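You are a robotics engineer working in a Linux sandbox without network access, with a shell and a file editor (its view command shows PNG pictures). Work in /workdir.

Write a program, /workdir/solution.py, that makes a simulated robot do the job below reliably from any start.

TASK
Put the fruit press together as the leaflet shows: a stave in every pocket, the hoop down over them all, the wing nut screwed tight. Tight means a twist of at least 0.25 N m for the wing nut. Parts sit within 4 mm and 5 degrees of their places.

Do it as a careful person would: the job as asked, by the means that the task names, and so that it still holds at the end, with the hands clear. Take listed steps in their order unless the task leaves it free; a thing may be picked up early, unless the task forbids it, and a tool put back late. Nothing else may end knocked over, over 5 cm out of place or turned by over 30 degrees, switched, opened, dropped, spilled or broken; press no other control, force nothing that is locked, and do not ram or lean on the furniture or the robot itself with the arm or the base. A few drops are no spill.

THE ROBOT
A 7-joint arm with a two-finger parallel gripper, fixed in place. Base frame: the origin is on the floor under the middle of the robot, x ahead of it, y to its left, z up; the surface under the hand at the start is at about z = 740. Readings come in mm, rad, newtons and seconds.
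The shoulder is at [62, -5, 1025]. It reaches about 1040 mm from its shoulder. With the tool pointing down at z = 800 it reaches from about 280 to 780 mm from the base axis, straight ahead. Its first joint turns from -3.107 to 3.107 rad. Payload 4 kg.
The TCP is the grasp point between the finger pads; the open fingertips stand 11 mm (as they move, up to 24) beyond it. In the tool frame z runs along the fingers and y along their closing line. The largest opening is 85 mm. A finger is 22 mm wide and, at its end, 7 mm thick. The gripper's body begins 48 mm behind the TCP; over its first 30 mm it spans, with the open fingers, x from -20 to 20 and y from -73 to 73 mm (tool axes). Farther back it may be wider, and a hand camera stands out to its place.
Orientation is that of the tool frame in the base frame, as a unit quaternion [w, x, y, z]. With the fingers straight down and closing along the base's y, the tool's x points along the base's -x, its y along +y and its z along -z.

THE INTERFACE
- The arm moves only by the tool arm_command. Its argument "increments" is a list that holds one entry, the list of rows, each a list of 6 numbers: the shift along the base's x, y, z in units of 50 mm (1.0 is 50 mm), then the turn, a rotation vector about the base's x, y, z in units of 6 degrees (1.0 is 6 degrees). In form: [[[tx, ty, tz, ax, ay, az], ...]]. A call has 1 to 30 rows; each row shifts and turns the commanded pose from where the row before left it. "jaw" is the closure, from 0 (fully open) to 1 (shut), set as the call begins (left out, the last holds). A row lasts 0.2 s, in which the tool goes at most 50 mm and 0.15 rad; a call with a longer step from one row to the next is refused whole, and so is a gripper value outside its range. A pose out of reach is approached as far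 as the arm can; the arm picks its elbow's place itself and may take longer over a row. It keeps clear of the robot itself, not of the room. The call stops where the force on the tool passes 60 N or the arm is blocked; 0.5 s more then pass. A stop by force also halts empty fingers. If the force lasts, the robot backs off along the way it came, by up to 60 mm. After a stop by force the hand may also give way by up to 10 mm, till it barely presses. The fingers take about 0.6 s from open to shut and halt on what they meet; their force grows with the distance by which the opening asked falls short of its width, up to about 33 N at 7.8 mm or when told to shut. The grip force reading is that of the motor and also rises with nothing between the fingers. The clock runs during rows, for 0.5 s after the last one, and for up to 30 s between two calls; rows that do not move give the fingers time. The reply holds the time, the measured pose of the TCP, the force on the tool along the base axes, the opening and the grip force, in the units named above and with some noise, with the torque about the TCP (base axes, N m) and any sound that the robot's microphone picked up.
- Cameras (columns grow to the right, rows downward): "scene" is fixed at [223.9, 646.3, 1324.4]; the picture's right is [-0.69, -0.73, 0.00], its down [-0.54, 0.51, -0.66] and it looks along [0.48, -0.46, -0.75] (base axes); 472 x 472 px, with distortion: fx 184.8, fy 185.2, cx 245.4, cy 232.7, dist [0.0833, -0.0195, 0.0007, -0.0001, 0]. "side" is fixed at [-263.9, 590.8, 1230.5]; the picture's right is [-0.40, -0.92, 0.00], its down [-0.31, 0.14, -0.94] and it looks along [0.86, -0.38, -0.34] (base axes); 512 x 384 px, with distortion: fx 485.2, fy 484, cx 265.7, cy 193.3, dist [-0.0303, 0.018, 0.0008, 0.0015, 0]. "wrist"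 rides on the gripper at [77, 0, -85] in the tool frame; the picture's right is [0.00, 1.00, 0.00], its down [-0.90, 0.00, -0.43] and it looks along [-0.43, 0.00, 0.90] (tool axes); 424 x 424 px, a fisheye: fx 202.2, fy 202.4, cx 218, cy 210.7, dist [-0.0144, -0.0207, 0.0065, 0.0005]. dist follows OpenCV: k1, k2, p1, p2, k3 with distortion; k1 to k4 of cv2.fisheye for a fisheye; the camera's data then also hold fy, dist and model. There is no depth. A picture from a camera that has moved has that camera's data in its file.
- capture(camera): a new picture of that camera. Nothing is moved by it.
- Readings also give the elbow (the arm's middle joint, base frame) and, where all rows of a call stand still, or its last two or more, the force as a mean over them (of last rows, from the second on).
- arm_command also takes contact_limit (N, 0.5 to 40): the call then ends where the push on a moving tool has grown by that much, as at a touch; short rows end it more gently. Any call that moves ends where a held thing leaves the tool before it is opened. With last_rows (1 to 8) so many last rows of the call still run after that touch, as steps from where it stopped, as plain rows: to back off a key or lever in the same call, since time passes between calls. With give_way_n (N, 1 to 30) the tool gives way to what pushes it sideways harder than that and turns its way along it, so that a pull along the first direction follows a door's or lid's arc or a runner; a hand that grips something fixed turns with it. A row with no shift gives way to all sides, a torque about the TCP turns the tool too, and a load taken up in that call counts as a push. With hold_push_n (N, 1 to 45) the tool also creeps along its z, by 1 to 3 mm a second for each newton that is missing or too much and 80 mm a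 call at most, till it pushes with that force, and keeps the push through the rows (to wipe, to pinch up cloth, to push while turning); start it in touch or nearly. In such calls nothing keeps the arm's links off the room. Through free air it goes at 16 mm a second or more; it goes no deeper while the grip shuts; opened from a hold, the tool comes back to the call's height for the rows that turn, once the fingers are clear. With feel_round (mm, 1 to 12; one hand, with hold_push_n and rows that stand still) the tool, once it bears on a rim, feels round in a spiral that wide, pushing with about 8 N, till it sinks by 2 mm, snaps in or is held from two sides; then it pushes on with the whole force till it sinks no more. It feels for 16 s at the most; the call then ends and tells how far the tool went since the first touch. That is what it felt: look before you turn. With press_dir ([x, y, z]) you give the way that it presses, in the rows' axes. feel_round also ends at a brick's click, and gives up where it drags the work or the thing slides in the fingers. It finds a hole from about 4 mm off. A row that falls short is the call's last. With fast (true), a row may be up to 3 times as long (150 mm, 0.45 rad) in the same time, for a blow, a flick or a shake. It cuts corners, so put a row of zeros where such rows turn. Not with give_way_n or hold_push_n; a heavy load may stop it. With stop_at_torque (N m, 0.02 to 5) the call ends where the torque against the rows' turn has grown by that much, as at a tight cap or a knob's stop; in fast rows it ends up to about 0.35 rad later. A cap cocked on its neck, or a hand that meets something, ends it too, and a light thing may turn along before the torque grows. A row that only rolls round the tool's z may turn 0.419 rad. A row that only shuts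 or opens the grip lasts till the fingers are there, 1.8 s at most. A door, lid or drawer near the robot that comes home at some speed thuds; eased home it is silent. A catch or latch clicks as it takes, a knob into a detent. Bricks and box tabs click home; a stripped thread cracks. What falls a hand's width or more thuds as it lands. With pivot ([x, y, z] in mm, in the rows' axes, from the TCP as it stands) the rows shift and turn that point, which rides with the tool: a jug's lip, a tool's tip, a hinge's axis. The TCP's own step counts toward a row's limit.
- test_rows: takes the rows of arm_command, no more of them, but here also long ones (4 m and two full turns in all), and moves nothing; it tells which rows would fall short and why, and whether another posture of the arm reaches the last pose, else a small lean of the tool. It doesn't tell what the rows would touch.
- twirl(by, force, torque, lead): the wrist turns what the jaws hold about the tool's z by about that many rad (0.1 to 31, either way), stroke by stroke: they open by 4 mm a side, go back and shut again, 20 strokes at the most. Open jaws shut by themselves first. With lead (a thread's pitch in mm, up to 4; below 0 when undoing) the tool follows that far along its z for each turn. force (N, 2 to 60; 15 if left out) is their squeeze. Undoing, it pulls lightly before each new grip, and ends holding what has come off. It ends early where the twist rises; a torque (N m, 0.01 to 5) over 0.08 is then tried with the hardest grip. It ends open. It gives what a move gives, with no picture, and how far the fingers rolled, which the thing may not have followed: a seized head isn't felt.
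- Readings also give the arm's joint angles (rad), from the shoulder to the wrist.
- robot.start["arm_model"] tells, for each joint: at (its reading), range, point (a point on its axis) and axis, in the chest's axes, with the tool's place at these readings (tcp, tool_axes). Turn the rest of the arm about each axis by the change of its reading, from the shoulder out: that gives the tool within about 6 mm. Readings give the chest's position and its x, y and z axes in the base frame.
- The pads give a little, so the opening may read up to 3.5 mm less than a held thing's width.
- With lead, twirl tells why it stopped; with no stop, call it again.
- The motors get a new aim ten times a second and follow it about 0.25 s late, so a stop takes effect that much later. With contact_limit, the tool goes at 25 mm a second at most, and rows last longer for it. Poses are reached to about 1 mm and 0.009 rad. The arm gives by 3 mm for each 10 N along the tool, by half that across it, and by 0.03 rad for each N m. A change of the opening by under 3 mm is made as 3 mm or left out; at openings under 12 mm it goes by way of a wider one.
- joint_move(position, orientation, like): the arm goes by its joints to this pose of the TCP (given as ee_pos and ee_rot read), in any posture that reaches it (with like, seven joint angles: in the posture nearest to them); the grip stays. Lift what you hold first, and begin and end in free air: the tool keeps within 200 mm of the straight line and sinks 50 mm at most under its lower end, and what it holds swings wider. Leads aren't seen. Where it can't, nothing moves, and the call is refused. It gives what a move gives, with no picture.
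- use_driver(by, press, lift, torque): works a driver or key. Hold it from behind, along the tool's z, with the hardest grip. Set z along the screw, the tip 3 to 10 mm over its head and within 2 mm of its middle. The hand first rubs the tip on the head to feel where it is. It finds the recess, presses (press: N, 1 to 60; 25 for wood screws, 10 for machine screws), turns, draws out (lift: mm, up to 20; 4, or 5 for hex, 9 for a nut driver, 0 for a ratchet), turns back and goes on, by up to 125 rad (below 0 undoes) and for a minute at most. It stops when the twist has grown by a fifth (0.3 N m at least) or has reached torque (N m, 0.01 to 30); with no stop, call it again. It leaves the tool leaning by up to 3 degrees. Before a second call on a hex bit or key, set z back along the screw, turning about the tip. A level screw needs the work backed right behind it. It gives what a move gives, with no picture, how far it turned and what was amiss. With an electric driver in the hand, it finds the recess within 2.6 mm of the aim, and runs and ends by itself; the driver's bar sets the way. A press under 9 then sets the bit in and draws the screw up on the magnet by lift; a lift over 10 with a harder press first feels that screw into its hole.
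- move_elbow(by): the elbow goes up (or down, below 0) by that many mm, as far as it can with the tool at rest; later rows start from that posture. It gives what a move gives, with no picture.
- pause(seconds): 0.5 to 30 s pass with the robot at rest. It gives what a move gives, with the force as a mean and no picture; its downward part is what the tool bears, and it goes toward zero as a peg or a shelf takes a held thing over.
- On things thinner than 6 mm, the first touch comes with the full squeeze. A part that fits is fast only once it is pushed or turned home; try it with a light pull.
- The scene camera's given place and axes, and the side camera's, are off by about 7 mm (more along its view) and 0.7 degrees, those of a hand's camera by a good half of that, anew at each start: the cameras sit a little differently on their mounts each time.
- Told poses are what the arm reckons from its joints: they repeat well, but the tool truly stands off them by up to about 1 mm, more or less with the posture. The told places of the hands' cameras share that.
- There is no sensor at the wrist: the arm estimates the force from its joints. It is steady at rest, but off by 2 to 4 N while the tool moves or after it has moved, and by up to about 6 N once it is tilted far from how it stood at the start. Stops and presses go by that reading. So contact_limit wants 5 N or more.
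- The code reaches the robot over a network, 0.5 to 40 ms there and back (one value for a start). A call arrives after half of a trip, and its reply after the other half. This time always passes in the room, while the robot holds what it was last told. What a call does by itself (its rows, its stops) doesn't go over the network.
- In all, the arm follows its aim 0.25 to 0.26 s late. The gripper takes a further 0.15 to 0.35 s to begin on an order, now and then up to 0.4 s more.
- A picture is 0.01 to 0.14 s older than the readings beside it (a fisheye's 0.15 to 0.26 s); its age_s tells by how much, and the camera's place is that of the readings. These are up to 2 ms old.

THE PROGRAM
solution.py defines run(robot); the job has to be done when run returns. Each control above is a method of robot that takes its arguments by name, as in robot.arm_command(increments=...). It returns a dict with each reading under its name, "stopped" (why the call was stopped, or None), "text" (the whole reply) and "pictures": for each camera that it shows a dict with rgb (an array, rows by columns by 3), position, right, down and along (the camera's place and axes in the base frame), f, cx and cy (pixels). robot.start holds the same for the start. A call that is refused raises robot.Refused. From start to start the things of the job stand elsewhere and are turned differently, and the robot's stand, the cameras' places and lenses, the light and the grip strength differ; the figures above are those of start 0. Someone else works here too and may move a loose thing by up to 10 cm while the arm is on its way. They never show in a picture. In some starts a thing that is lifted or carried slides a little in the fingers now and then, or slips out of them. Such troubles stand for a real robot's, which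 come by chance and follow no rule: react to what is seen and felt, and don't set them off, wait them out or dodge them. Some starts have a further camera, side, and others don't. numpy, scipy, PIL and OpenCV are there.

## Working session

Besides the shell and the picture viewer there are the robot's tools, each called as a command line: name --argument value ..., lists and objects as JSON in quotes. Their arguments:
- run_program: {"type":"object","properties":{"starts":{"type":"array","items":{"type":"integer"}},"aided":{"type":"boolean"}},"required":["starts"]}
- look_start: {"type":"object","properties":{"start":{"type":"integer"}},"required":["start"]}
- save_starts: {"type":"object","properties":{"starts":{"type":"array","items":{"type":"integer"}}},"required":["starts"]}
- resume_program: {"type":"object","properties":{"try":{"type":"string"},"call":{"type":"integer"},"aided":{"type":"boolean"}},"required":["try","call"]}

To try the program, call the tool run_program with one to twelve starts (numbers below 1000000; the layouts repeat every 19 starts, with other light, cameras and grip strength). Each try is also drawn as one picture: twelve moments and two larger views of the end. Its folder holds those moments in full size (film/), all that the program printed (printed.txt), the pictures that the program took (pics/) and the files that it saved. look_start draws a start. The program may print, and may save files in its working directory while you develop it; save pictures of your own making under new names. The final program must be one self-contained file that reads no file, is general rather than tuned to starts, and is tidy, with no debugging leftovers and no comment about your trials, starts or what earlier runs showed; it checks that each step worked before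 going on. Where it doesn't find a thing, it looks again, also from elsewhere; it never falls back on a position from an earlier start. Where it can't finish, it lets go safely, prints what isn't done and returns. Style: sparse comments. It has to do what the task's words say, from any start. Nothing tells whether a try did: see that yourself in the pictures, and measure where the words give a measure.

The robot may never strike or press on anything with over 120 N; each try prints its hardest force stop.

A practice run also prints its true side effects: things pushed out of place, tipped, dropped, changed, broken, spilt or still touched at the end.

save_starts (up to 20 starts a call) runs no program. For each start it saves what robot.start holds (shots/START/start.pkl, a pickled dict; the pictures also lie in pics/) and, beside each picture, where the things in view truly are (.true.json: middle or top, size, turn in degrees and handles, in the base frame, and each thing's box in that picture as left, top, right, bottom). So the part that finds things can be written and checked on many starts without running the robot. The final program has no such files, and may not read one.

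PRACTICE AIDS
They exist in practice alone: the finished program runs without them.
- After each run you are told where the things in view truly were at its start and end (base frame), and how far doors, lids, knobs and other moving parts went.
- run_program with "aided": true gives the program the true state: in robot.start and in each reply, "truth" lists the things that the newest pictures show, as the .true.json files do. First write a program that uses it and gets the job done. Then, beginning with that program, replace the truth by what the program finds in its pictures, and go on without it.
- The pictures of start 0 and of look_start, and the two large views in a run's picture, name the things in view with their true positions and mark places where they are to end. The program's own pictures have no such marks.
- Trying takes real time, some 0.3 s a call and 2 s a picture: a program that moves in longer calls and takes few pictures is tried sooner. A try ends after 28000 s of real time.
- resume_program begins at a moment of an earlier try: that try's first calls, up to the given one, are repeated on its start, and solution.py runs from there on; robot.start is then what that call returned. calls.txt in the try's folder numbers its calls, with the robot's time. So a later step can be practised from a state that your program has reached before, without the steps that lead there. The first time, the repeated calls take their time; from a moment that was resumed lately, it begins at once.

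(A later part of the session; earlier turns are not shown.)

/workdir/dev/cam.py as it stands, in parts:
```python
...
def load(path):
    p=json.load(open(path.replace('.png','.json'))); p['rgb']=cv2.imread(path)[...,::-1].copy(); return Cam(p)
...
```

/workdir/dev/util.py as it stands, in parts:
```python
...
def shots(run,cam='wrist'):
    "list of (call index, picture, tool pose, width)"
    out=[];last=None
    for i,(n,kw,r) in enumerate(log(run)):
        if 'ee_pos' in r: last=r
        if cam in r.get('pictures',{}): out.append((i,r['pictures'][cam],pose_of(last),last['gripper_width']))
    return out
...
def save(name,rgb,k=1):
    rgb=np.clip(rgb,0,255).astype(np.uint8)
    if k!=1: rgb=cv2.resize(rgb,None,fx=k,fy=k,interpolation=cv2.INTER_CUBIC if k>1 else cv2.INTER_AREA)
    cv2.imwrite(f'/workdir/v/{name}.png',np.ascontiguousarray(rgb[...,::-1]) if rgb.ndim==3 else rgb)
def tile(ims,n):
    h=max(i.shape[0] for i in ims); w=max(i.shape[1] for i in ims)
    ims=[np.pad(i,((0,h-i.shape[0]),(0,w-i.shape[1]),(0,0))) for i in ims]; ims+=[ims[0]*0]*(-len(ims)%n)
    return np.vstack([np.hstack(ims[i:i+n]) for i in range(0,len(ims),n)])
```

```bash
cd /workdir; cat src/a_basics.py src/b_arm.py
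```

```text
"""Assembles the fruit press: strainer, press plate, staves, hoop, spacer, washer, wing nut."""
import itertools
from dataclasses import dataclass

import cv2
import numpy as np
from numpy import cos, pi, radians, sin
from numpy.linalg import norm
from scipy.ndimage import gaussian_filter1d, map_coordinates
from scipy.optimize import least_squares
from scipy.spatial.transform import Rotation

# Lengths in mm, angles in rad, all in the base frame unless named otherwise.
UP = np.array([0., 0., 1.])
TABLE = 740.
PLATFORM = TABLE + 52
ROD_TOP = TABLE + 186
POCKET_R, POCKET_HALF = 57.9, (5.75, 14.25)
STAVE = np.array([27., 10., 105.])


class Trouble(Exception):
    """A step did not work out."""


def turn(vector):
    return Rotation.from_rotvec(vector).as_matrix()


def turn_vector(matrix):
    return Rotation.from_matrix(matrix).as_rotvec()


def rot_z(angle):
    return np.array([[cos(angle), -sin(angle), 0], [sin(angle), cos(angle), 0], [0, 0, 1.]])


def rot_y(angle):
    return np.array([[cos(angle), 0, sin(angle)], [0, 1., 0], [-sin(angle), 0, cos(angle)]])


def unit(vector):
    return vector / (norm(vector, axis=-1, keepdims=True) + 1e-12)


def level(angle):
    return np.stack([cos(angle), sin(angle), 0 * np.asarray(angle, float)], -1)


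def bearing(vector):
    return np.arctan2(vector[1], vector[0])


def wrap(angle, period=2 * pi):
    return (angle + period / 2) % period - period / 2


def at_height(point, z):
    return np.array([point[0], point[1], z], float)


@dataclass
class Pose:
    p: np.ndarray
    R: np.ndarray

    def __call__(self, points):
        return np.asarray(points, float) @ self.R.T + self.p

    def __mul__(self, other):
        return Pose(self(other.p), self.R @ other.R)

    def inverse(self):
        return Pose(-self.R.T @ self.p, self.R.T)

    def shifted(self, by):
        return Pose(self.p + by, self.R)

    def turned(self, vector, about):
        R = turn(vector)
        return Pose(about + R @ (self.p - about), R @ self.R)

    def nudged(self, step):
        """Moved in its own axes; the turn is scaled so that 1 is 1 mm at 100 mm."""
        return self * Pose(np.asarray(step[:3], float), turn(np.asarray(step[3:6]) / 100))

    @property
    def yaw(self):
        return bearing(self.R[:, 0])

    @property
    def tilt(self):
        return np.arccos(np.clip(self.R[2, 2], -1, 1))


def upright(point, yaw=0.):
    return Pose(np.array(point, float), rot_z(yaw))


def hand_axes(heading, lean=0.):
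    """Fingers down, camera looking along the heading; a positive lean lowers the camera."""
    return rot_z(heading) @ rot_y(pi - lean)


class Arm:
    """Motion, with a simple shoulder-elbow-wrist model for choosing postures."""

    def __init__(self, robot):
        self.robot = robot
        model = robot.start["arm_model"]
        joints = np.array(model["point"])
        self.limits = np.array(model["range"])
        self.shoulder = np.array(robot.start["chest position"]) + [*joints[0][:2], joints[1][2]]
        self.upper = norm(joints[3] - joints[1])
        self.fore = norm(joints[5] - joints[3])
        self.hand = norm(model["tcp"] - joints[5])
        self.note(robot.start)
        self.aim = self.pose

    def note(self, reply):
        w, x, y, z = reply["ee_rot"]
        self.reply = reply
        self.pose = Pose(np.array(reply["ee_pos"], float), Rotation.from_quat([x, y, z, w]).as_matrix())
        self.joints = np.array(reply["joint angles"])
        self.width = reply["gripper_width"]
        self.force = np.array(reply["ft_force"], float)
        self.stopped = reply["stopped"]

    def forward(self, q):
        R = rot_z(q[0]) @ rot_y(q[1])
        elbow = self.shoulder + self.upper * R[:, 2]
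        R = R @ rot_z(-q[2]) @ rot_y(q[3])
        wrist = elbow + self.fore * R[:, 2]
        R = R @ rot_z(-q[4]) @ rot_y(q[5]) @ rot_z(pi - q[6])
        return Pose(wrist + self.hand * R[:, 2], R)

    def stretch(self, pose):
        """How far the wrist is from the end of its reach."""
        return self.upper + self.fore - norm(pose.p - self.hand * pose.R[:, 2] - self.shoulder)

    def posture(self, pose, swivel, flip):
        line = pose.p - self.hand * pose.R[:, 2] - self.shoulder
        span = norm(line)
        along = (self.upper ** 2 - self.fore ** 2 + span ** 2) / (2 * span)
        if abs(along) >= self.upper:
            return None
        line = line / span
        out = turn(swivel * line) @ unit(UP - line[2] * line)
        upper = along * line + np.sqrt(self.upper ** 2 - along ** 2) * out
        q = [bearing(upper), np.arccos(upper[2] / self.upper)]
        R = rot_z(q[0]) @ rot_y(q[1])
        fore = R.T @ unit(span * line - upper)
        q += [-bearing(fore), np.arccos(fore[2])]
        W = (R @ rot_z(-q[2]) @ rot_y(q[3])).T @ pose.R
        q += [-bearing(flip * W[:, 2]), flip * np.arccos(np.clip(W[2, 2], -1, 1)),
              wrap(pi - np.arctan2(flip * W[2, 1], -flip * W[2, 0]))]
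        return np.array(q)

    def best_posture(self, poses):
        """(cost, joints at the first pose) for a posture that can pass through all the poses."""
        best = (np.inf, None)
        for swivel, flip in itertools.product((0, .3, -.3, .6, -.6), (1, -1)):
            floor = 1.5 * abs(swivel) + (flip < 0)
            if floor >= best[0]:
                continue
            qs = [self.posture(pose, swivel, flip) for pose in poses]
            if any(q is None for q in qs):
                continue
            qs = np.array(qs)
            room = np.minimum(qs - self.limits[:, 0], self.limits[:, 1] - qs).min(0)
            bend = abs(qs[:, 5]).min()
            if room.min() < .07 or bend < .2 or abs(np.diff(qs, axis=0)).max(initial=0) > 1.5:
                continue
            tight = np.maximum(0, np.array([.3, .3, .3, .4, .6, .2, .6]) - room).sum()
            cost = floor + 4 * tight + 3 * max(0, .5 - bend) + .2 * abs(qs[:, 4]).max()
            if cost < best[0]:
                best = (cost, qs[0])
        return best

    def within_reach(self, pose, about=None, spare=12.):
        """The pose, tipped toward the robot about a point by as little as the reach asks."""
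        about = pose.p if about is None else about
        axis = unit(np.cross(about - self.shoulder, UP))
        for angle in np.arange(0, 1.3, .01):
            tipped = pose.turned(angle * axis, about)
            if self.stretch(tipped) >= spare:
                return tipped
        return pose

    def command(self, rows, **options):
        """Runs rows of (shift, turn vector); False if the arm stopped early."""
        for first in range(0, len(rows), 30):
            part = np.array(rows[first:first + 30], float)
            scaled = part / np.repeat([50, radians(6)], 3)
            self.note(self.robot.arm_command(increments=[scaled.tolist()], **options))
            for row in part:
                self.aim = Pose(self.aim.p + row[:3], turn(row[3:]) @ self.aim.R)
            astray = norm(self.aim.p - self.pose.p) > 6 or norm(turn_vector(self.aim.R @ self.pose.R.T)) > .06
            if self.stopped or astray:
                self.aim = self.pose
                return False
        return True

    def follow(self, poses, step=30., spin=.1, rest=2, **options):
        rows, last = [], self.aim
        for pose in poses:
            shift, twist = pose.p - last.p, turn_vector(pose.R @ last.R.T)
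            count = int(max(1, np.ceil(norm(shift) / step), np.ceil(norm(twist) / spin)))
            rows += [np.r_[shift, twist] / count] * count
            last = pose
        return self.command(rows + [np.zeros(6)] * rest, **options)

    def go(self, pose, **options):
        return self.follow([pose], **options)

    def jaws(self, width):
        self.command([np.zeros(6)] * 2, jaw=float(np.clip(1 - width / 85, 0, 1)))

    def swing(self, pose, joints):
        x, y, z, w = Rotation.from_matrix(pose.R).as_quat().tolist()
        try:
            self.note(self.robot.joint_move(position=pose.p.tolist(), orientation=[w, x, y, z],
                                            like=joints.tolist()))
        except self.robot.Refused:
            return False
        arrived = not self.stopped and norm(self.pose.p - pose.p) < 6
        self.aim = pose if arrived else self.pose
        return arrived
```

```bash
cd /workdir; cat src/b_solids.py src/c_view.py src/d_base.py
```

```text
def slab_distance(over):
    return norm(np.maximum(over, 0), axis=-1) + np.minimum(over.max(-1), 0)


@dataclass
class Tube:
    radius: float
    bottom: float
    top: float
    bore: float = 0.

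    def distance(self, points):
        r, z = np.hypot(points[..., 0], points[..., 1]), points[..., 2]
        radial = np.maximum(r - self.radius, self.bore - r) if self.bore else r - self.radius
        return slab_distance(np.stack([radial, np.maximum(self.bottom - z, z - self.top)], -1))

    def edges(self, eye):
        lines = []
        for r, z in itertools.product(filter(None, (self.radius, self.bore)), (self.bottom, self.top)):
            if r == self.radius or (eye[2] > z) == (z == self.top):
                out = level(np.linspace(0, 2 * pi, int(16 + 1.2 * r), endpoint=False))
                lines.append((r * out + z * UP, np.cross(UP, out)))
        away = np.hypot(eye[0], eye[1])
        if away > 2 * self.radius:
            heights = np.arange(self.bottom + 3, self.top - 2.5, 2.5)[:, None] * UP
            for side in (-1, 1):
                out = level(bearing(eye) + side * np.arccos(self.radius / away))
                lines.append((self.radius * out + heights, UP + 0 * heights))
        return lines


@dataclass
class Box:
    centre: tuple
    size: tuple
    yaw: float = 0.

    def distance(self, points):
        return slab_distance(abs((points - self.centre) @ rot_z(self.yaw)) - np.array(self.size) / 2)

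    def edges(self, eye):
        lines, R = [], rot_z(self.yaw)
        for axis, a, b in itertools.product(range(3), (-.5, .5), (-.5, .5)):
            count = int(np.clip(self.size[axis] / 2.5, 4, 24))
            local = np.roll(np.c_[(np.arange(count) + 1) / (count + 1) - .5, [[a, b]] * count], axis, 1)
            lines.append((local * self.size @ R.T + self.centre, np.tile(R[:, axis], (count, 1))))
        return lines

    def corners(self):
        signs = np.array(list(itertools.product((-.5, .5), repeat=3)))
        return signs * self.size @ rot_z(self.yaw).T + self.centre


@dataclass
class Body:
    """Solids in their own frame, at a pose."""
    solids: list
    pose: Pose

    def distance(self, points):
        local = self.pose.inverse()(points)
        return np.min([solid.distance(local) for solid in self.solids], 0)

    def hides(self, points, eye):
        steps = np.cumsum(np.linspace(.8, 6.5, 44))[:, None]
        return (self.distance(points[:, None] + steps * unit(eye - points)[:, None]) < -.15).any(1)

    def edges(self, eye):
        """Points and tangents, in the body's frame, of the edges that show from an eye."""
        lines = [line for solid in self.solids for line in solid.edges(self.pose.inverse()(eye))]
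        points, tangents = (np.concatenate(column) for column in zip(*lines))
        shown = ~self.hides(self.pose(points), eye)
        return points[shown], tangents[shown]


def hand_solids(width):
    """The gripper in the tool frame at an opening."""
    gap, tip = width / 2, fingertip(width)
    solids = [Box((0, 0, -66), (40, 76, 38)), Tube(39, -215, -82), Box((-44, 0, -99), (24, 28, 46)),
              Box((83, 0, -96), (34, 28, 36)), Box((55, 0, -110), (36, 12, 24)), Box((58, 0, -146), (48, 98, 32))]
    knee = 64 + 9 * width / 85
    for side in (-1, 1):
        solids += [Box((0, side * (gap + 3.5), tip - 19), (22, 7, 38)),
                   Box((0, side * (gap + 10), tip - 24), (17, 7, 34)),
                   Box((0, side * (gap + 16), tip - 45), (30, 32, 18)),
                   Box((0, side * (gap + 12 + knee) / 2, tip - 76), (30, knee - gap - 12, 44))]
    return solids


def fingertip(width):
    """How far the fingertips stand beyond the TCP."""
    return np.sqrt(57.1 ** 2 - (width / 2 - 5.3) ** 2) - 32.5


class View:
    """A picture with its camera; `mount` corrects the told place of the hand camera."""

    def __init__(self, picture, tool=None, mount=np.zeros(6)):
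        u, _, vt = np.linalg.svd(np.array([picture["right"], picture["down"], picture["along"]], float).T)
        self.told = Pose(np.array(picture["position"], float), u @ vt)
        self.pose = self.told.nudged(mount)
        self.tool = tool
        self.rgb = np.asarray(picture["rgb"], np.float32)
        self.focal = np.array([picture["f"], picture.get("fy", picture["f"])])
        self.centre = np.array([picture["cx"], picture["cy"]])
        self.dist = np.array(picture.get("dist", np.zeros(5)), float)
        self.fisheye = picture.get("model") == "fisheye"

    def project(self, points):
        x, y, z = np.moveaxis((points - self.pose.p) @ self.pose.R, -1, 0)
        if self.fisheye:
            r = np.hypot(x, y) + 1e-9
            t = np.arctan2(r, z)
            bent = np.minimum(t, 1.3) ** 2
            gain = t * np.polyval([*self.dist[3::-1], 1], bent) / r
            return np.stack([x * gain, y * gain], -1) * self.focal + self.centre
        k1, k2, p1, p2, k3 = self.dist
        x, y = x / np.maximum(z, 1), y / np.maximum(z, 1)
        r2 = np.minimum(x * x + y * y, 3.5)
        gain = np.polyval([k3, k2, k1, 1], r2)
        return np.stack([x * gain + 2 * p1 * x * y + p2 * (r2 + 2 * x * x),
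                         y * gain + 2 * p2 * x * y + p1 * (r2 + 2 * y * y)], -1) * self.focal + self.centre

    def inside(self, pixels):
        rows, columns = self.rgb.shape[:2]
        ok = (pixels > 2).all(-1) & (pixels < [columns - 3, rows - 3]).all(-1)
        return ok & (norm(pixels - self.centre, axis=-1) < columns / 2 - 10) if self.fisheye else ok

    def sample(self, points):
        """Colours at a 2-D array of points, and which of them the picture holds."""
        pixels = self.project(points).astype(np.float32)
        return cv2.remap(self.rgb, pixels[..., 0], pixels[..., 1], cv2.INTER_LINEAR), self.inside(pixels)


def ground_grid(centre, half, cell, z):
    """Points of a square on a level plane; rows run along y and columns along x."""
    steps = np.arange(-round(half / cell), round(half / cell) + 1) * float(cell)
    x, y = np.meshgrid(steps + centre[0], steps + centre[1])
    return np.stack([x, y, np.full_like(x, z)], -1)


def peak(score):
    return np.unravel_index(np.argmax(score), score.shape)


def redness(rgb):
    r, g, b = np.moveaxis(rgb + 8, -1, 0)
    return (r > 1.45 * g) & (b > .8 * g)


def spot_base(views):
    """Rough place of the red tray, and how well it showed."""
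    points = ground_grid((550, 0), 800, 4, PLATFORM - 8)
    r = norm(ground_grid((0, 0), 140, 4, 0), axis=-1)
    disc, around = r < 92, (r > 112) & (r < 140)
    kernel = disc / disc.sum() - .5 * around / around.sum()
    score = 0
    for view in views:
        rgb, seen = view.sample(points)
        score = score + cv2.filter2D((redness(rgb) & seen).astype(np.float32), -1, kernel)
    return points[peak(score)], score.max() / len(views)


def spot_pockets(view, near):
    """Pose of the ring of pockets in one picture (x through a pocket), and the match."""
    points = ground_grid(near, 115, 1, PLATFORM)
    red = np.log(view.sample(points)[0][..., 0] + 10)
    detail = np.clip(red - cv2.GaussianBlur(red, (0, 0), 6), -.6, .3)
    local = ground_grid((0, 0), 72, 1, 0)
    r, angle = norm(local, axis=-1), np.arctan2(local[..., 1], local[..., 0])
    best = (-1, None)
    for yaw in np.arange(0, pi / 5, pi / 90):
        off = wrap(angle - yaw, pi / 5)
        pocket = (abs(r * cos(off) - POCKET_R) < POCKET_HALF[0]) & (abs(r * sin(off)) < POCKET_HALF[1])
        pattern = cv2.GaussianBlur(pocket.astype(np.float32), (0, 0), 1.5)
        score = cv2.matchTemplate(detail, cv2.GaussianBlur(pattern, (0, 0), 6) - pattern, cv2.TM_CCOEFF_NORMED)
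        if score.max() > best[0]:
            best = (score.max(), upright(points[72:, 72:][peak(score)], yaw))
    return best[1], best[0]
```

```bash
cd /workdir; cat dev/record.py dev/collect.py dev/util.py dev/cal1.py dev/fitlib.py
```

```text
# ---- development only
import pickle as _pickle, time as _time
class _Rec:
    def __init__(s, robot):
        s._r = robot; s.start = robot.start; s.Refused = robot.Refused; s.log = [('start', {}, robot.start)]; s.n = 0
    def __getattr__(s, name):
        f = getattr(s._r, name)
        def call(**kw):
            s.n += 1
            r = f(**kw); s.log.append((name, kw, r)); return r
        return call
_run = run
def run(robot):
    rec = _Rec(robot); t = _time.time(); c = _time.process_time()
    try:
        _run(rec)
    finally:
        _pickle.dump(rec.log, open('log.pkl', 'wb')); print('real %.0f s cpu %.0f s' % (_time.time() - t, _time.process_time() - c))
def run(robot):
    arm=Arm(robot)
    base,s=spot_base([View(p) for p in robot.start['pictures'].values()])
    az=bearing(base-arm.shoulder); print('base',base,s)
    cam=View(robot.start['pictures']['wrist']); M=arm.pose.inverse()*cam.told
    def look(eye,heading,lean):
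        R=hand_axes(heading,lean); pose=arm.within_reach(Pose(eye-R@M.p,R))
        c,q=arm.best_posture([pose])
        if q is None: print('no posture',np.degrees([heading-az,lean])); return
        q0=arm.joints; low=min(arm.forward(q0+(q-q0)*t).p[2] for t in np.linspace(0,1,15))
        ok=arm.swing(pose,q); arm.command([np.zeros(6)])
        print(ok,np.degrees([heading-az,lean]).round(),pose.p.round(),round(c,2),round(low),(arm.joints-q).round(2),(arm.pose.p-pose.p).round(1),arm.reply['time'])
        robot.capture(camera='wrist')
    u,v=level(az),level(az+pi/2); D=radians
    def at(a,b,z): return at_height(base+a*u+b*v,z)
    look(at(-100,0,1230),az+pi,D(-30))
    look(at(-130,280,1200),az+pi+D(25),D(-30))
    look(at(-60,-280,1200),az+pi-D(25),D(-35))
    look(at(-60,0,1110),az+pi,D(-30))
    look(at(-60,90,1100),az-D(90),D(0))
    look(at(-60,-90,1100),az+D(90),D(0))
    look(at(-150,-70,1050),az+D(25),D(10))
    look(at(-130,80,1000),az-D(35),D(35))
    look(at(0,70,1120),az+D(120),D(-22))
    look(at(0,-70,1120),az-D(120),D(-22))
from sol import *
import pickle,json,glob
np.set_printoptions(suppress=True,precision=2,linewidth=170)
def pose_of(r):
    w,x,y,z=r['ee_rot']; return Pose(np.array(r['ee_pos'],float),Rotation.from_quat([x,y,z,w]).as_matrix())
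def log(run): return pickle.load(open(glob.glob(f'/workdir/runs/{run}/log.pkl')[0],'rb'))
def shots(run,cam='wrist'):
    "list of (call index, picture, tool pose, width)"
    out=[];last=None
    for i,(n,kw,r) in enumerate(log(run)):
        if 'ee_pos' in r: last=r
        if cam in r.get('pictures',{}): out.append((i,r['pictures'][cam],pose_of(last),last['gripper_width']))
    return out
def truth(start):
    th={}
    for c in ['scene','wrist','side']:
        for t in json.load(open(f'/workdir/shots/{start%19}/pics/000_{c}.true.json'))['things']: th[(t['name'],tuple(t['centre']))]=t
    return list(th.values())
def save(name,rgb,k=1):
    rgb=np.clip(rgb,0,255).astype(np.uint8)
    if k!=1: rgb=cv2.resize(rgb,None,fx=k,fy=k,interpolation=cv2.INTER_CUBIC if k>1 else cv2.INTER_AREA)
    cv2.imwrite(f'/workdir/v/{name}.png',np.ascontiguousarray(rgb[...,::-1]) if rgb.ndim==3 else rgb)
def tile(ims,n):
    h=max(i.shape[0] for i in ims); w=max(i.shape[1] for i in ims)
    ims=[np.pad(i,((0,h-i.shape[0]),(0,w-i.shape[1]),(0,0))) for i in ims]; ims+=[ims[0]*0]*(-len(ims)%n)
    return np.vstack([np.hstack(ims[i:i+n]) for i in range(0,len(ims),n)])
from util import *
import fit0
from fit0 import pockets
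def measure(c,img,P,N,rng):
    uv=c.project(P); T=np.cross(N,[0,0,1]); t=c.project(P+T*.5)-uv; n=unit(np.c_[-t[:,1],t[:,0]])
    n*=np.sign(((c.project(P+N*.5)-uv)*n).sum(1))[:,None]
    s=np.arange(-rng-1,rng+1.01,.25); q=uv[:,None]+s[None,:,None]*n[:,None]
    v=map_coordinates(img,[q[...,1],q[...,0]],order=3); g=gaussian_filter1d(v,2,axis=1,order=1)[:,4:-4]; s=s[4:-4]
    i=g.argmax(1); ok=(i>0)&(i<len(s)-1); i=np.clip(i,1,len(s)-2); j=np.arange(len(i))
    a,b,d=g[j,i-1],g[j,i],g[j,i+1]; o=s[i]+.25*.5*(a-d)/(a-2*b+d-1e-9)
    ok&=(b>2)&c.inside(uv)
    # rod
    return uv+o[:,None]*n,n,ok
def calib(S,mode,free=True,use=None):
    vs=[View(p,t) for i,p,t,w in S]
    M0=Pose(np.array([76.8,0,-84.5]),turn(np.array([-34.9,-34.88,154.25])/100))
    if mode=='tool':
        for v in vs: v.told=v.pose=v.tool*M0
    b,_=spot_base(vs[1:2]); ps=[spot_pockets(v,b) for v in vs]
    keep=[i for i in range(len(vs)) if ps[i][1]>.5 and (use is None or i in use)]
    vs=[vs[i] for i in keep]; ps=[ps[i][0] for i in keep]
    yaw=ps[0].yaw; M=[]
    for v,p in zip(vs,ps):
        x=np.r_[p.p[:2],793,yaw+wrap(p.yaw-yaw,pi/5)]
        for rng in (2.5,2,1.5):
            m=q,n,ok=measure(v,v.rgb[...,0].astype(float),*pockets(*x,52.3,63.5,14.1),rng)
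            x=least_squares(lambda x:((v.project(pockets(*x,52.3,63.5,14.1)[0])-q)*n).sum(1)[ok],x,loss='cauchy',f_scale=.3).x
        M.append(m)
    x=np.r_[ps[0].p[:2],793,yaw,52.3,63.5,14.1,np.zeros(7)]
    def res(x,sep=False):
        P=pockets(*x[:7])[0]; r=[]
        for v,(q,n,ok) in zip(vs,M):
            v.pose=v.told.nudged(x[7:13]); r.append((((v.project(P)-q)*n).sum(1)+x[13])[ok])
        return r if sep else np.concatenate(r+[x[7:10]/20,x[10:13]/4]+([] if free else [(x[[2,4,5,6]]-[793,52.3,63.5,14.1])*100]))
    x=least_squares(res,x).x
    x=least_squares(res,x,loss='cauchy',f_scale=.3).x
    rr=res(x,True); off=[]
    for v,(q,n,ok) in zip(vs,M):
        off.append(least_squares(lambda d:(((v.project(pockets(*x[:7])[0]+d)-q)*n).sum(1)+x[13])[ok],np.zeros(3),loss='cauchy',f_scale=.3).x)
    return x,np.array(off),keep
if __name__=='__main__':
  for s in (0,5,8,9,10,14):
    S=shots(f'004_start{s}')
    for mode in ('cam','tool'):
        x,off,keep=calib(S,mode); x[3]=np.degrees(x[3]); print(s,mode,x,off.std(0),len(keep))
  print(off)
def edge_offsets(view, points, tangents, reach):
    """Where the picture's edges lie across the given ones: pixels, normals, strengths."""
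    pixels = view.project(points)
    along = unit(view.project(points + .5 * tangents) - pixels)
    normals = np.c_[-along[:, 1], along[:, 0]]
    steps = np.arange(-reach - 1.5, reach + 1.51, .25)
    spots = pixels[:, None, None] + steps[:, None, None] * normals[:, None, None] \
        + np.array([-1, 0, 1])[:, None] * along[:, None, None]
    colours = np.stack([map_coordinates(plane, spots[..., ::-1].T, prefilter=False).T.mean(2)
                        for plane in view.splines], -1)
    slope = 4 * norm(gaussian_filter1d(colours, 2, axis=1, order=1), axis=-1)[:, 5:-5]
    steps = steps[5:-5]
    crest = (slope[:, 1:-1] > slope[:, :-2]) & (slope[:, 1:-1] >= slope[:, 2:])
    worth = crest * np.sqrt(slope[:, 1:-1]) * np.exp(-.7 * (steps[1:-1] / reach) ** 2)
    rows, best = np.arange(len(points)), worth.argmax(1) + 1
    before, top, after = (slope[rows, best + k] for k in (-1, 0, 1))
    offset = steps[best] + .125 * np.clip((before - after) / (before - 2 * top + after - 1e-9), -1, 1)
    return pixels + offset[:, None] * normals, normals, top * crest.any(1)
```

View /workdir/start0/pics/000_scene.png

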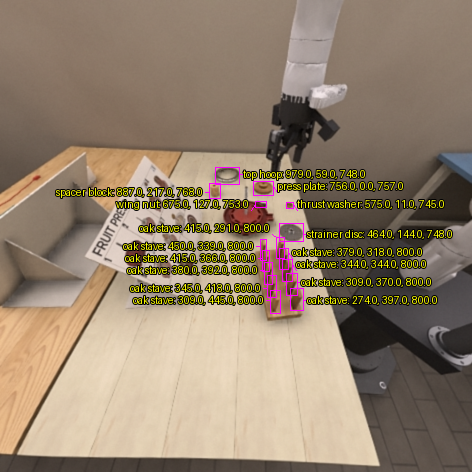

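View /workdir/start0/pics/000_side.png

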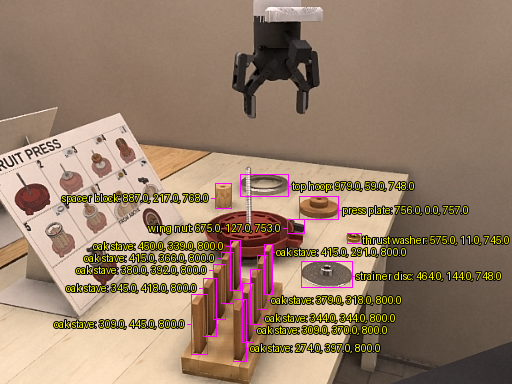

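```bash
cd /workdir; ls v runs/004_start0 runs/004_start0/pics; python3 - <<'E'
import json
print(json.dumps(json.load(open('shots/0/pics/000_scene.true.json')))[:3500])
E
cat dev/exp_head.py; cat dev/fit0.py
```

```text
runs/004_start0:
calls.txt
film
film.png
log.pkl
pics
printed.txt
solution.py

runs/004_start0/pics:
000_scene.json
000_scene.png
000_side.json
000_side.png
000_wrist.json
000_wrist.png
004_wrist.json
004_wrist.png
007_wrist.json
007_wrist.png
011_wrist.json
011_wrist.png
014_wrist.json
014_wrist.png
018_wrist.json
018_wrist.png
022_wrist.json
022_wrist.png
026_wrist.json
026_wrist.png
030_wrist.json
030_wrist.png
034_wrist.json
034_wrist.png
038_wrist.json
038_wrist.png

v:
all_scene0.png
all_scene1.png
all_side0.png
all_side1.png
all_wrist0.png
all_wrist1.png
scene.png
side.png
t.png
t2.png
wrist.png
{"time_s": 0.0, "things": [{"name": "oak stave", "centre": [274.0, 397.0, 800.0], "size": [27.0, 10.0, 105.0], "yaw": -37.0, "tilt": 0, "foot_top_z": [748.0, 853.0], "box": [290, 288, 303, 310]}, {"name": "oak stave", "centre": [309.0, 370.0, 800.0], "size": [27.0, 10.0, 105.0], "yaw": -37.0, "tilt": 0, "foot_top_z": [748.0, 853.0], "box": [286, 273, 297, 295]}, {"name": "oak stave", "centre": [344.0, 344.0, 800.0], "size": [27.0, 10.0, 105.0], "yaw": -37.0, "tilt": 0, "foot_top_z": [748.0, 853.0], "box": [282, 259, 292, 281]}, {"name": "oak stave", "centre": [379.0, 318.0, 800.0], "size": [27.0, 10.0, 105.0], "yaw": -37.0, "tilt": 0, "foot_top_z": [748.0, 853.0], "box": [279, 248, 288, 269]}, {"name": "oak stave", "centre": [415.0, 291.0, 800.0], "size": [27.0, 10.0, 105.0], "yaw": -37.0, "tilt": 0, "foot_top_z": [748.0, 853.0], "box": [276, 237, 284, 258]}, {"name": "oak stave", "centre": [309.0, 445.0, 800.0], "size": [27.0, 10.0, 105.0], "yaw": -37.0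, "tilt": 0, "foot_top_z": [748.0, 853.0], "box": [270, 290, 280, 313]}, {"name": "oak stave", "centre": [345.0, 418.0, 800.0], "size": [27.0, 10.0, 105.0], "yaw": -37.0, "tilt": 0, "foot_top_z": [748.0, 853.0], "box": [267, 275, 276, 297]}, {"name": "oak stave", "centre": [380.0, 392.0, 800.0], "size": [27.0, 10.0, 105.0], "yaw": -37.0, "tilt": 0, "foot_top_z": [748.0, 853.0], "box": [264, 262, 272, 284]}, {"name": "oak stave", "centre": [415.0, 366.0, 800.0], "size": [27.0, 10.0, 105.0], "yaw": -37.0, "tilt": 0, "foot_top_z": [748.0, 853.0], "box": [262, 250, 269, 271]}, {"name": "oak stave", "centre": [450.0, 339.0, 800.0], "size": [27.0, 10.0, 105.0], "yaw": -37.0, "tilt": 0, "foot_top_z": [748.0, 853.0], "box": [260, 239, 266, 260]}, {"name": "strainer disc", "centre": [464.0, 144.0, 748.0], "size": [100.0, 100.0, 16.0], "yaw": 41.0, "tilt": 0, "foot_top_z": [740.0, 756.0], "box": [279, 223, 303, 241]}, {"name": "press plate", "centre": [756.0, 0.0, 757.0], "size": [100.0, 100.0, 34.0], "yaw": -144.0, "tilt": 0, "foot_top_z": [740.0, 774.0], "box": [253, 181, 273, 195]}, {"name": "spacer block", "centre": [887.0, 217.0, 768.0], "size": [42.0, 42.0, 56.0], "yaw": -61.0, "tilt": 0, "foot_top_z": [740.0, 796.0], "box": [209, 183, 220, 198]}, {"name": "thrust washer", "centre": [575.0, 11.0, 745.0], "size": [32.0, 32.0, 10.0], "yaw": 153.0, "tilt": 0, "foot_top_z": [740.0, 750.0], "box": [286, 202, 293, 208]}, {"name": "top hoop", "centre": [979.0, 59.0, 748.0], "size": [140.0, 140.0, 17.0], "yaw": -15.0, "tilt": 0, "foot_top_z": [740.0, 757.0], "box": [215, 167, 239, 184]}, {"name": "wing nut", "centre": [675.0, 127.0, 753.0], "size": [84.0, 30.0, 26.0], "yaw": -147.0, "tilt": 0, "foot_top_z": [740.0, 766.0], "box": [255, 201, 266, 207]}]}
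import numpy as np, pickle
from scipy.spatial.transform import Rotation as Rot
def pose(r):
    w,x,y,z=r['ee_rot']; return np.array(r['ee_pos'],float),Rot.from_quat([x,y,z,w]).as_matrix()
def down(yaw,tilt=0):
    return Rot.from_euler('z',yaw).as_matrix()@Rot.from_euler('y',np.pi-tilt).as_matrix()
class Arm:
    def __init__(s,robot):
        s.robot=robot; s.r=robot.start; s.p,s.R=pose(s.r)
    def rows(s,p,R,step=40,ang=0.12):
        d=np.array(p)-s.p; rv=Rot.from_matrix(R@s.R.T).as_rotvec()
        n=int(max(1,np.ceil(np.linalg.norm(d)/step),np.ceil(np.linalg.norm(rv)/ang)))
        return [list(map(float,np.r_[d/n/50,np.degrees(rv/n)/6]))]*n
    def go(s,p,R=None,step=40,still=0,show=True,**kw):
        R=s.R if R is None else R
        rows=s.rows(p,R,step)+[[0.]*6]*still
        for i in range(0,len(rows),30):
            s.r=s.robot.arm_command(increments=[rows[i:i+30]],**kw)
            if s.r['stopped']: break
        s.p,s.R=pose(s.r)
        if show: print('go',np.round(p,1),'->',s.p,'ang err',np.round(Rot.from_matrix(R@s.R.T).as_rotvec(),3),s.r['stopped'],s.r['ft_force'],s.r['gripper_width'],s.r['joint angles'],list(s.r.get('pictures',{})),s.r['time'])
        return s.r
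    def view(s,target,dist,yaw,tilt):
        R=down(yaw,tilt); al=R@np.array([-.43,0,.903]); c=np.array(target)-dist*al
        s.go(c-R@np.array([77,0,-85.]),R,still=1)
        return s.robot.capture(camera='wrist')
import sys,glob,copy; sys.path.insert(0,'/workdir/dev')
from cam import *
from scipy.optimize import least_squares
from scipy.ndimage import map_coordinates, gaussian_filter1d
from scipy.spatial.transform import Rotation as Rot
def corr(c,d):
    n=copy.copy(c); n.p=c.p+c.M.T@d[:3]; n.M=Rot.from_rotvec(d[3:6]/200).as_matrix().T@c.M; return n
def pockets(x,y,z,yaw,r0,r1,w):
    P=[];N=[]
    for k in range(10):
        a=yaw+k*np.pi/5; u=np.array([np.cos(a),np.sin(a),0]); v=np.array([-np.sin(a),np.cos(a),0]); c=np.array([x,y,z])
        for t in np.linspace(-.7,.7,7)*w:
            P+=[c+r0*u+t*v,c+r1*u+t*v]; N+=[-u,u]
        for t in (.35,.5,.65):
            r=r0+t*(r1-r0); P+=[c+r*u+w*v,c+r*u-w*v]; N+=[v,-v]
    return np.array(P),np.array(N)
def measure(c,img,P,N,rng):
    uv=c.proj(P); T=np.cross(N,[0,0,1]); t=c.proj(P+T*.5)-uv; n=np.c_[-t[:,1],t[:,0]]; n/=np.linalg.norm(n,axis=1)[:,None]
    n*=np.sign(((c.proj(P+N*.5)-uv)*n).sum(1))[:,None]
    s=np.arange(-rng-1,rng+1.01,.25); q=uv[:,None]+s[None,:,None]*n[:,None]
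    v=map_coordinates(img,[q[...,1],q[...,0]],order=3); g=gaussian_filter1d(v,2,axis=1,order=1)[:,4:-4]; s=s[4:-4]
    i=g.argmax(1); ok=(i>0)&(i<len(s)-1); i=np.clip(i,1,len(s)-2); j=np.arange(len(i))
    a,b,d=g[j,i-1],g[j,i],g[j,i+1]; o=s[i]+.25*.5*(a-d)/(a-2*b+d-1e-9)
    ok&=(b>3)&(np.linalg.norm(uv-212,axis=1)<200)
    return uv+o[:,None]*n,n,ok
if __name__=='__main__':
    P='runs/002_start0/pics/%03d_wrist.png'
    cs=[load(P%i) for i in (0,12,14,17,20,35,40)]
    imgs=[c.rgb[...,0].astype(float) for c in cs]
    x=np.r_[629,236,788,np.radians(-8),52.5,63.5,14.5,np.zeros(6),0]
    per=np.zeros((len(cs),2))
    for it,rng in enumerate([3,3,2.5,2,2,1.5,1.5,1.5]):
        Pm,N=pockets(*x[:7]); M=[measure(corr(c,x[7:]),im,Pm,N,rng) for c,im in zip(cs,imgs)]
        def res(x,sep=False):
            Pm,N=pockets(*x[:7]); r=[(((corr(c,x[7:]).proj(Pm)-q)*n).sum(1)+x[13])[ok] for c,(q,n,ok) in zip(cs,M)]
            return r if sep else np.concatenate(r+[x[7:10]/20,x[10:13]/8])
        x=least_squares(res,x,loss='cauchy',f_scale=.3).x
        print(x.round(2),[(len(r),round(1.48*np.median(abs(r)),2)) for r in res(x,True)])
    np.save('dev/x0.npy',x)
    ims=[]
    for c in (cs[3],cs[5]):
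        im=cv2.resize(c.rgb,None,fx=5,fy=5,interpolation=cv2.INTER_CUBIC); uv=(corr(c,x[7:]).proj(pockets(*x[:7])[0])+.5)*5-.5
        for u in uv: cv2.circle(im,tuple(np.round(u).astype(int)),2,(0,255,0),-1)
        m=uv.mean(0).astype(int); im=np.pad(im,((500,500),(500,500),(0,0))); ims.append(im[m[1]+50:m[1]+950,m[0]+50:m[0]+950])
    save('v/t.png',np.hstack(ims))
```

```bash
cd /workdir/dev; python3 - <<'E'
from util import *
S=shots('004_start0')
save('t',tile([p['rgb'] for i,p,t,w in S],4))
E
cat ../runs/004_start0/printed.txt | head -30; cat ../runs/004_start0/calls.txt | head -12
```

```text
base [638. 236. 785.] 0.8242472
True [180. -30.] [ 523.  190. 1118.] 0.0 1073 [ 0.   -0.    0.01  0.   -0.   -0.    0.01] [-0.2  0.1  0.1] 8.7
True [205. -30.] [ 395.  429. 1088.] 0.02 1088 [-0.06  0.   -0.07 -0.    0.02  0.   -0.01] [-0.2 -0.3  0.4] 11.7
True [155. -35.] [ 675.  -45. 1086.] 0.01 1086 [ 0.01 -0.    0.02 -0.   -0.01  0.    0.01] [ 0.3  0.2 -0. ] 15.7
True [180. -30.] [560. 205. 998.] 0.0 998 [-0.02  0.   -0.02 -0.    0.   -0.    0.  ] [0.2 0.5 0.4] 18.4
True [-90.   0.] [ 577.  226. 1015.] 0.0 997 [-0.02  0.   -0.04 -0.    0.02 -0.   -0.02] [0.  0.6 0. ] 24.2
True [90.  0.] [ 588.  201. 1015.] 0.0 1015 [ 0.02 -0.    0.04  0.   -0.02 -0.    0.02] [ 0.2  0.2 -0.2] 34.5
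True [25. 10.] [587. 180. 979.] 0.43 979 [ 0.01 -0.    0.02  0.   -0.02  0.    0.02] [ 0.1 -0.3  0. ] 38.9
True [-35.  35.] [596. 236. 974.] 0.15 963 [-0.02 -0.   -0.03 -0.    0.02  0.01 -0.01] [-0.4  0.1  0.5] 52.8
True [120. -22.] [ 581.  325. 1012.] 0.08 975 [ 0.01 -0.    0.02  0.01 -0.01 -0.01  0.01] [ 0.  -0.1 -0.4] 63.5
True [-120.  -22.] [ 659.  133. 1012.] 0.08 990 [-0.    0.   -0.01 -0.    0.01  0.   -0.01] [-0.1  0.2 -0.3] 73.4
real 45 s cpu 0 s
1 8.0 s joint_move
2 8.7 s arm_command
3 8.7 s capture
4 11.0 s joint_move
5 11.7 s arm_command
6 11.7 s capture
7 15.0 s joint_move
8 15.7 s arm_command
9 15.7 s capture
10 17.6 s joint_move
11 18.4 s arm_command
12 18.4 s capture
```

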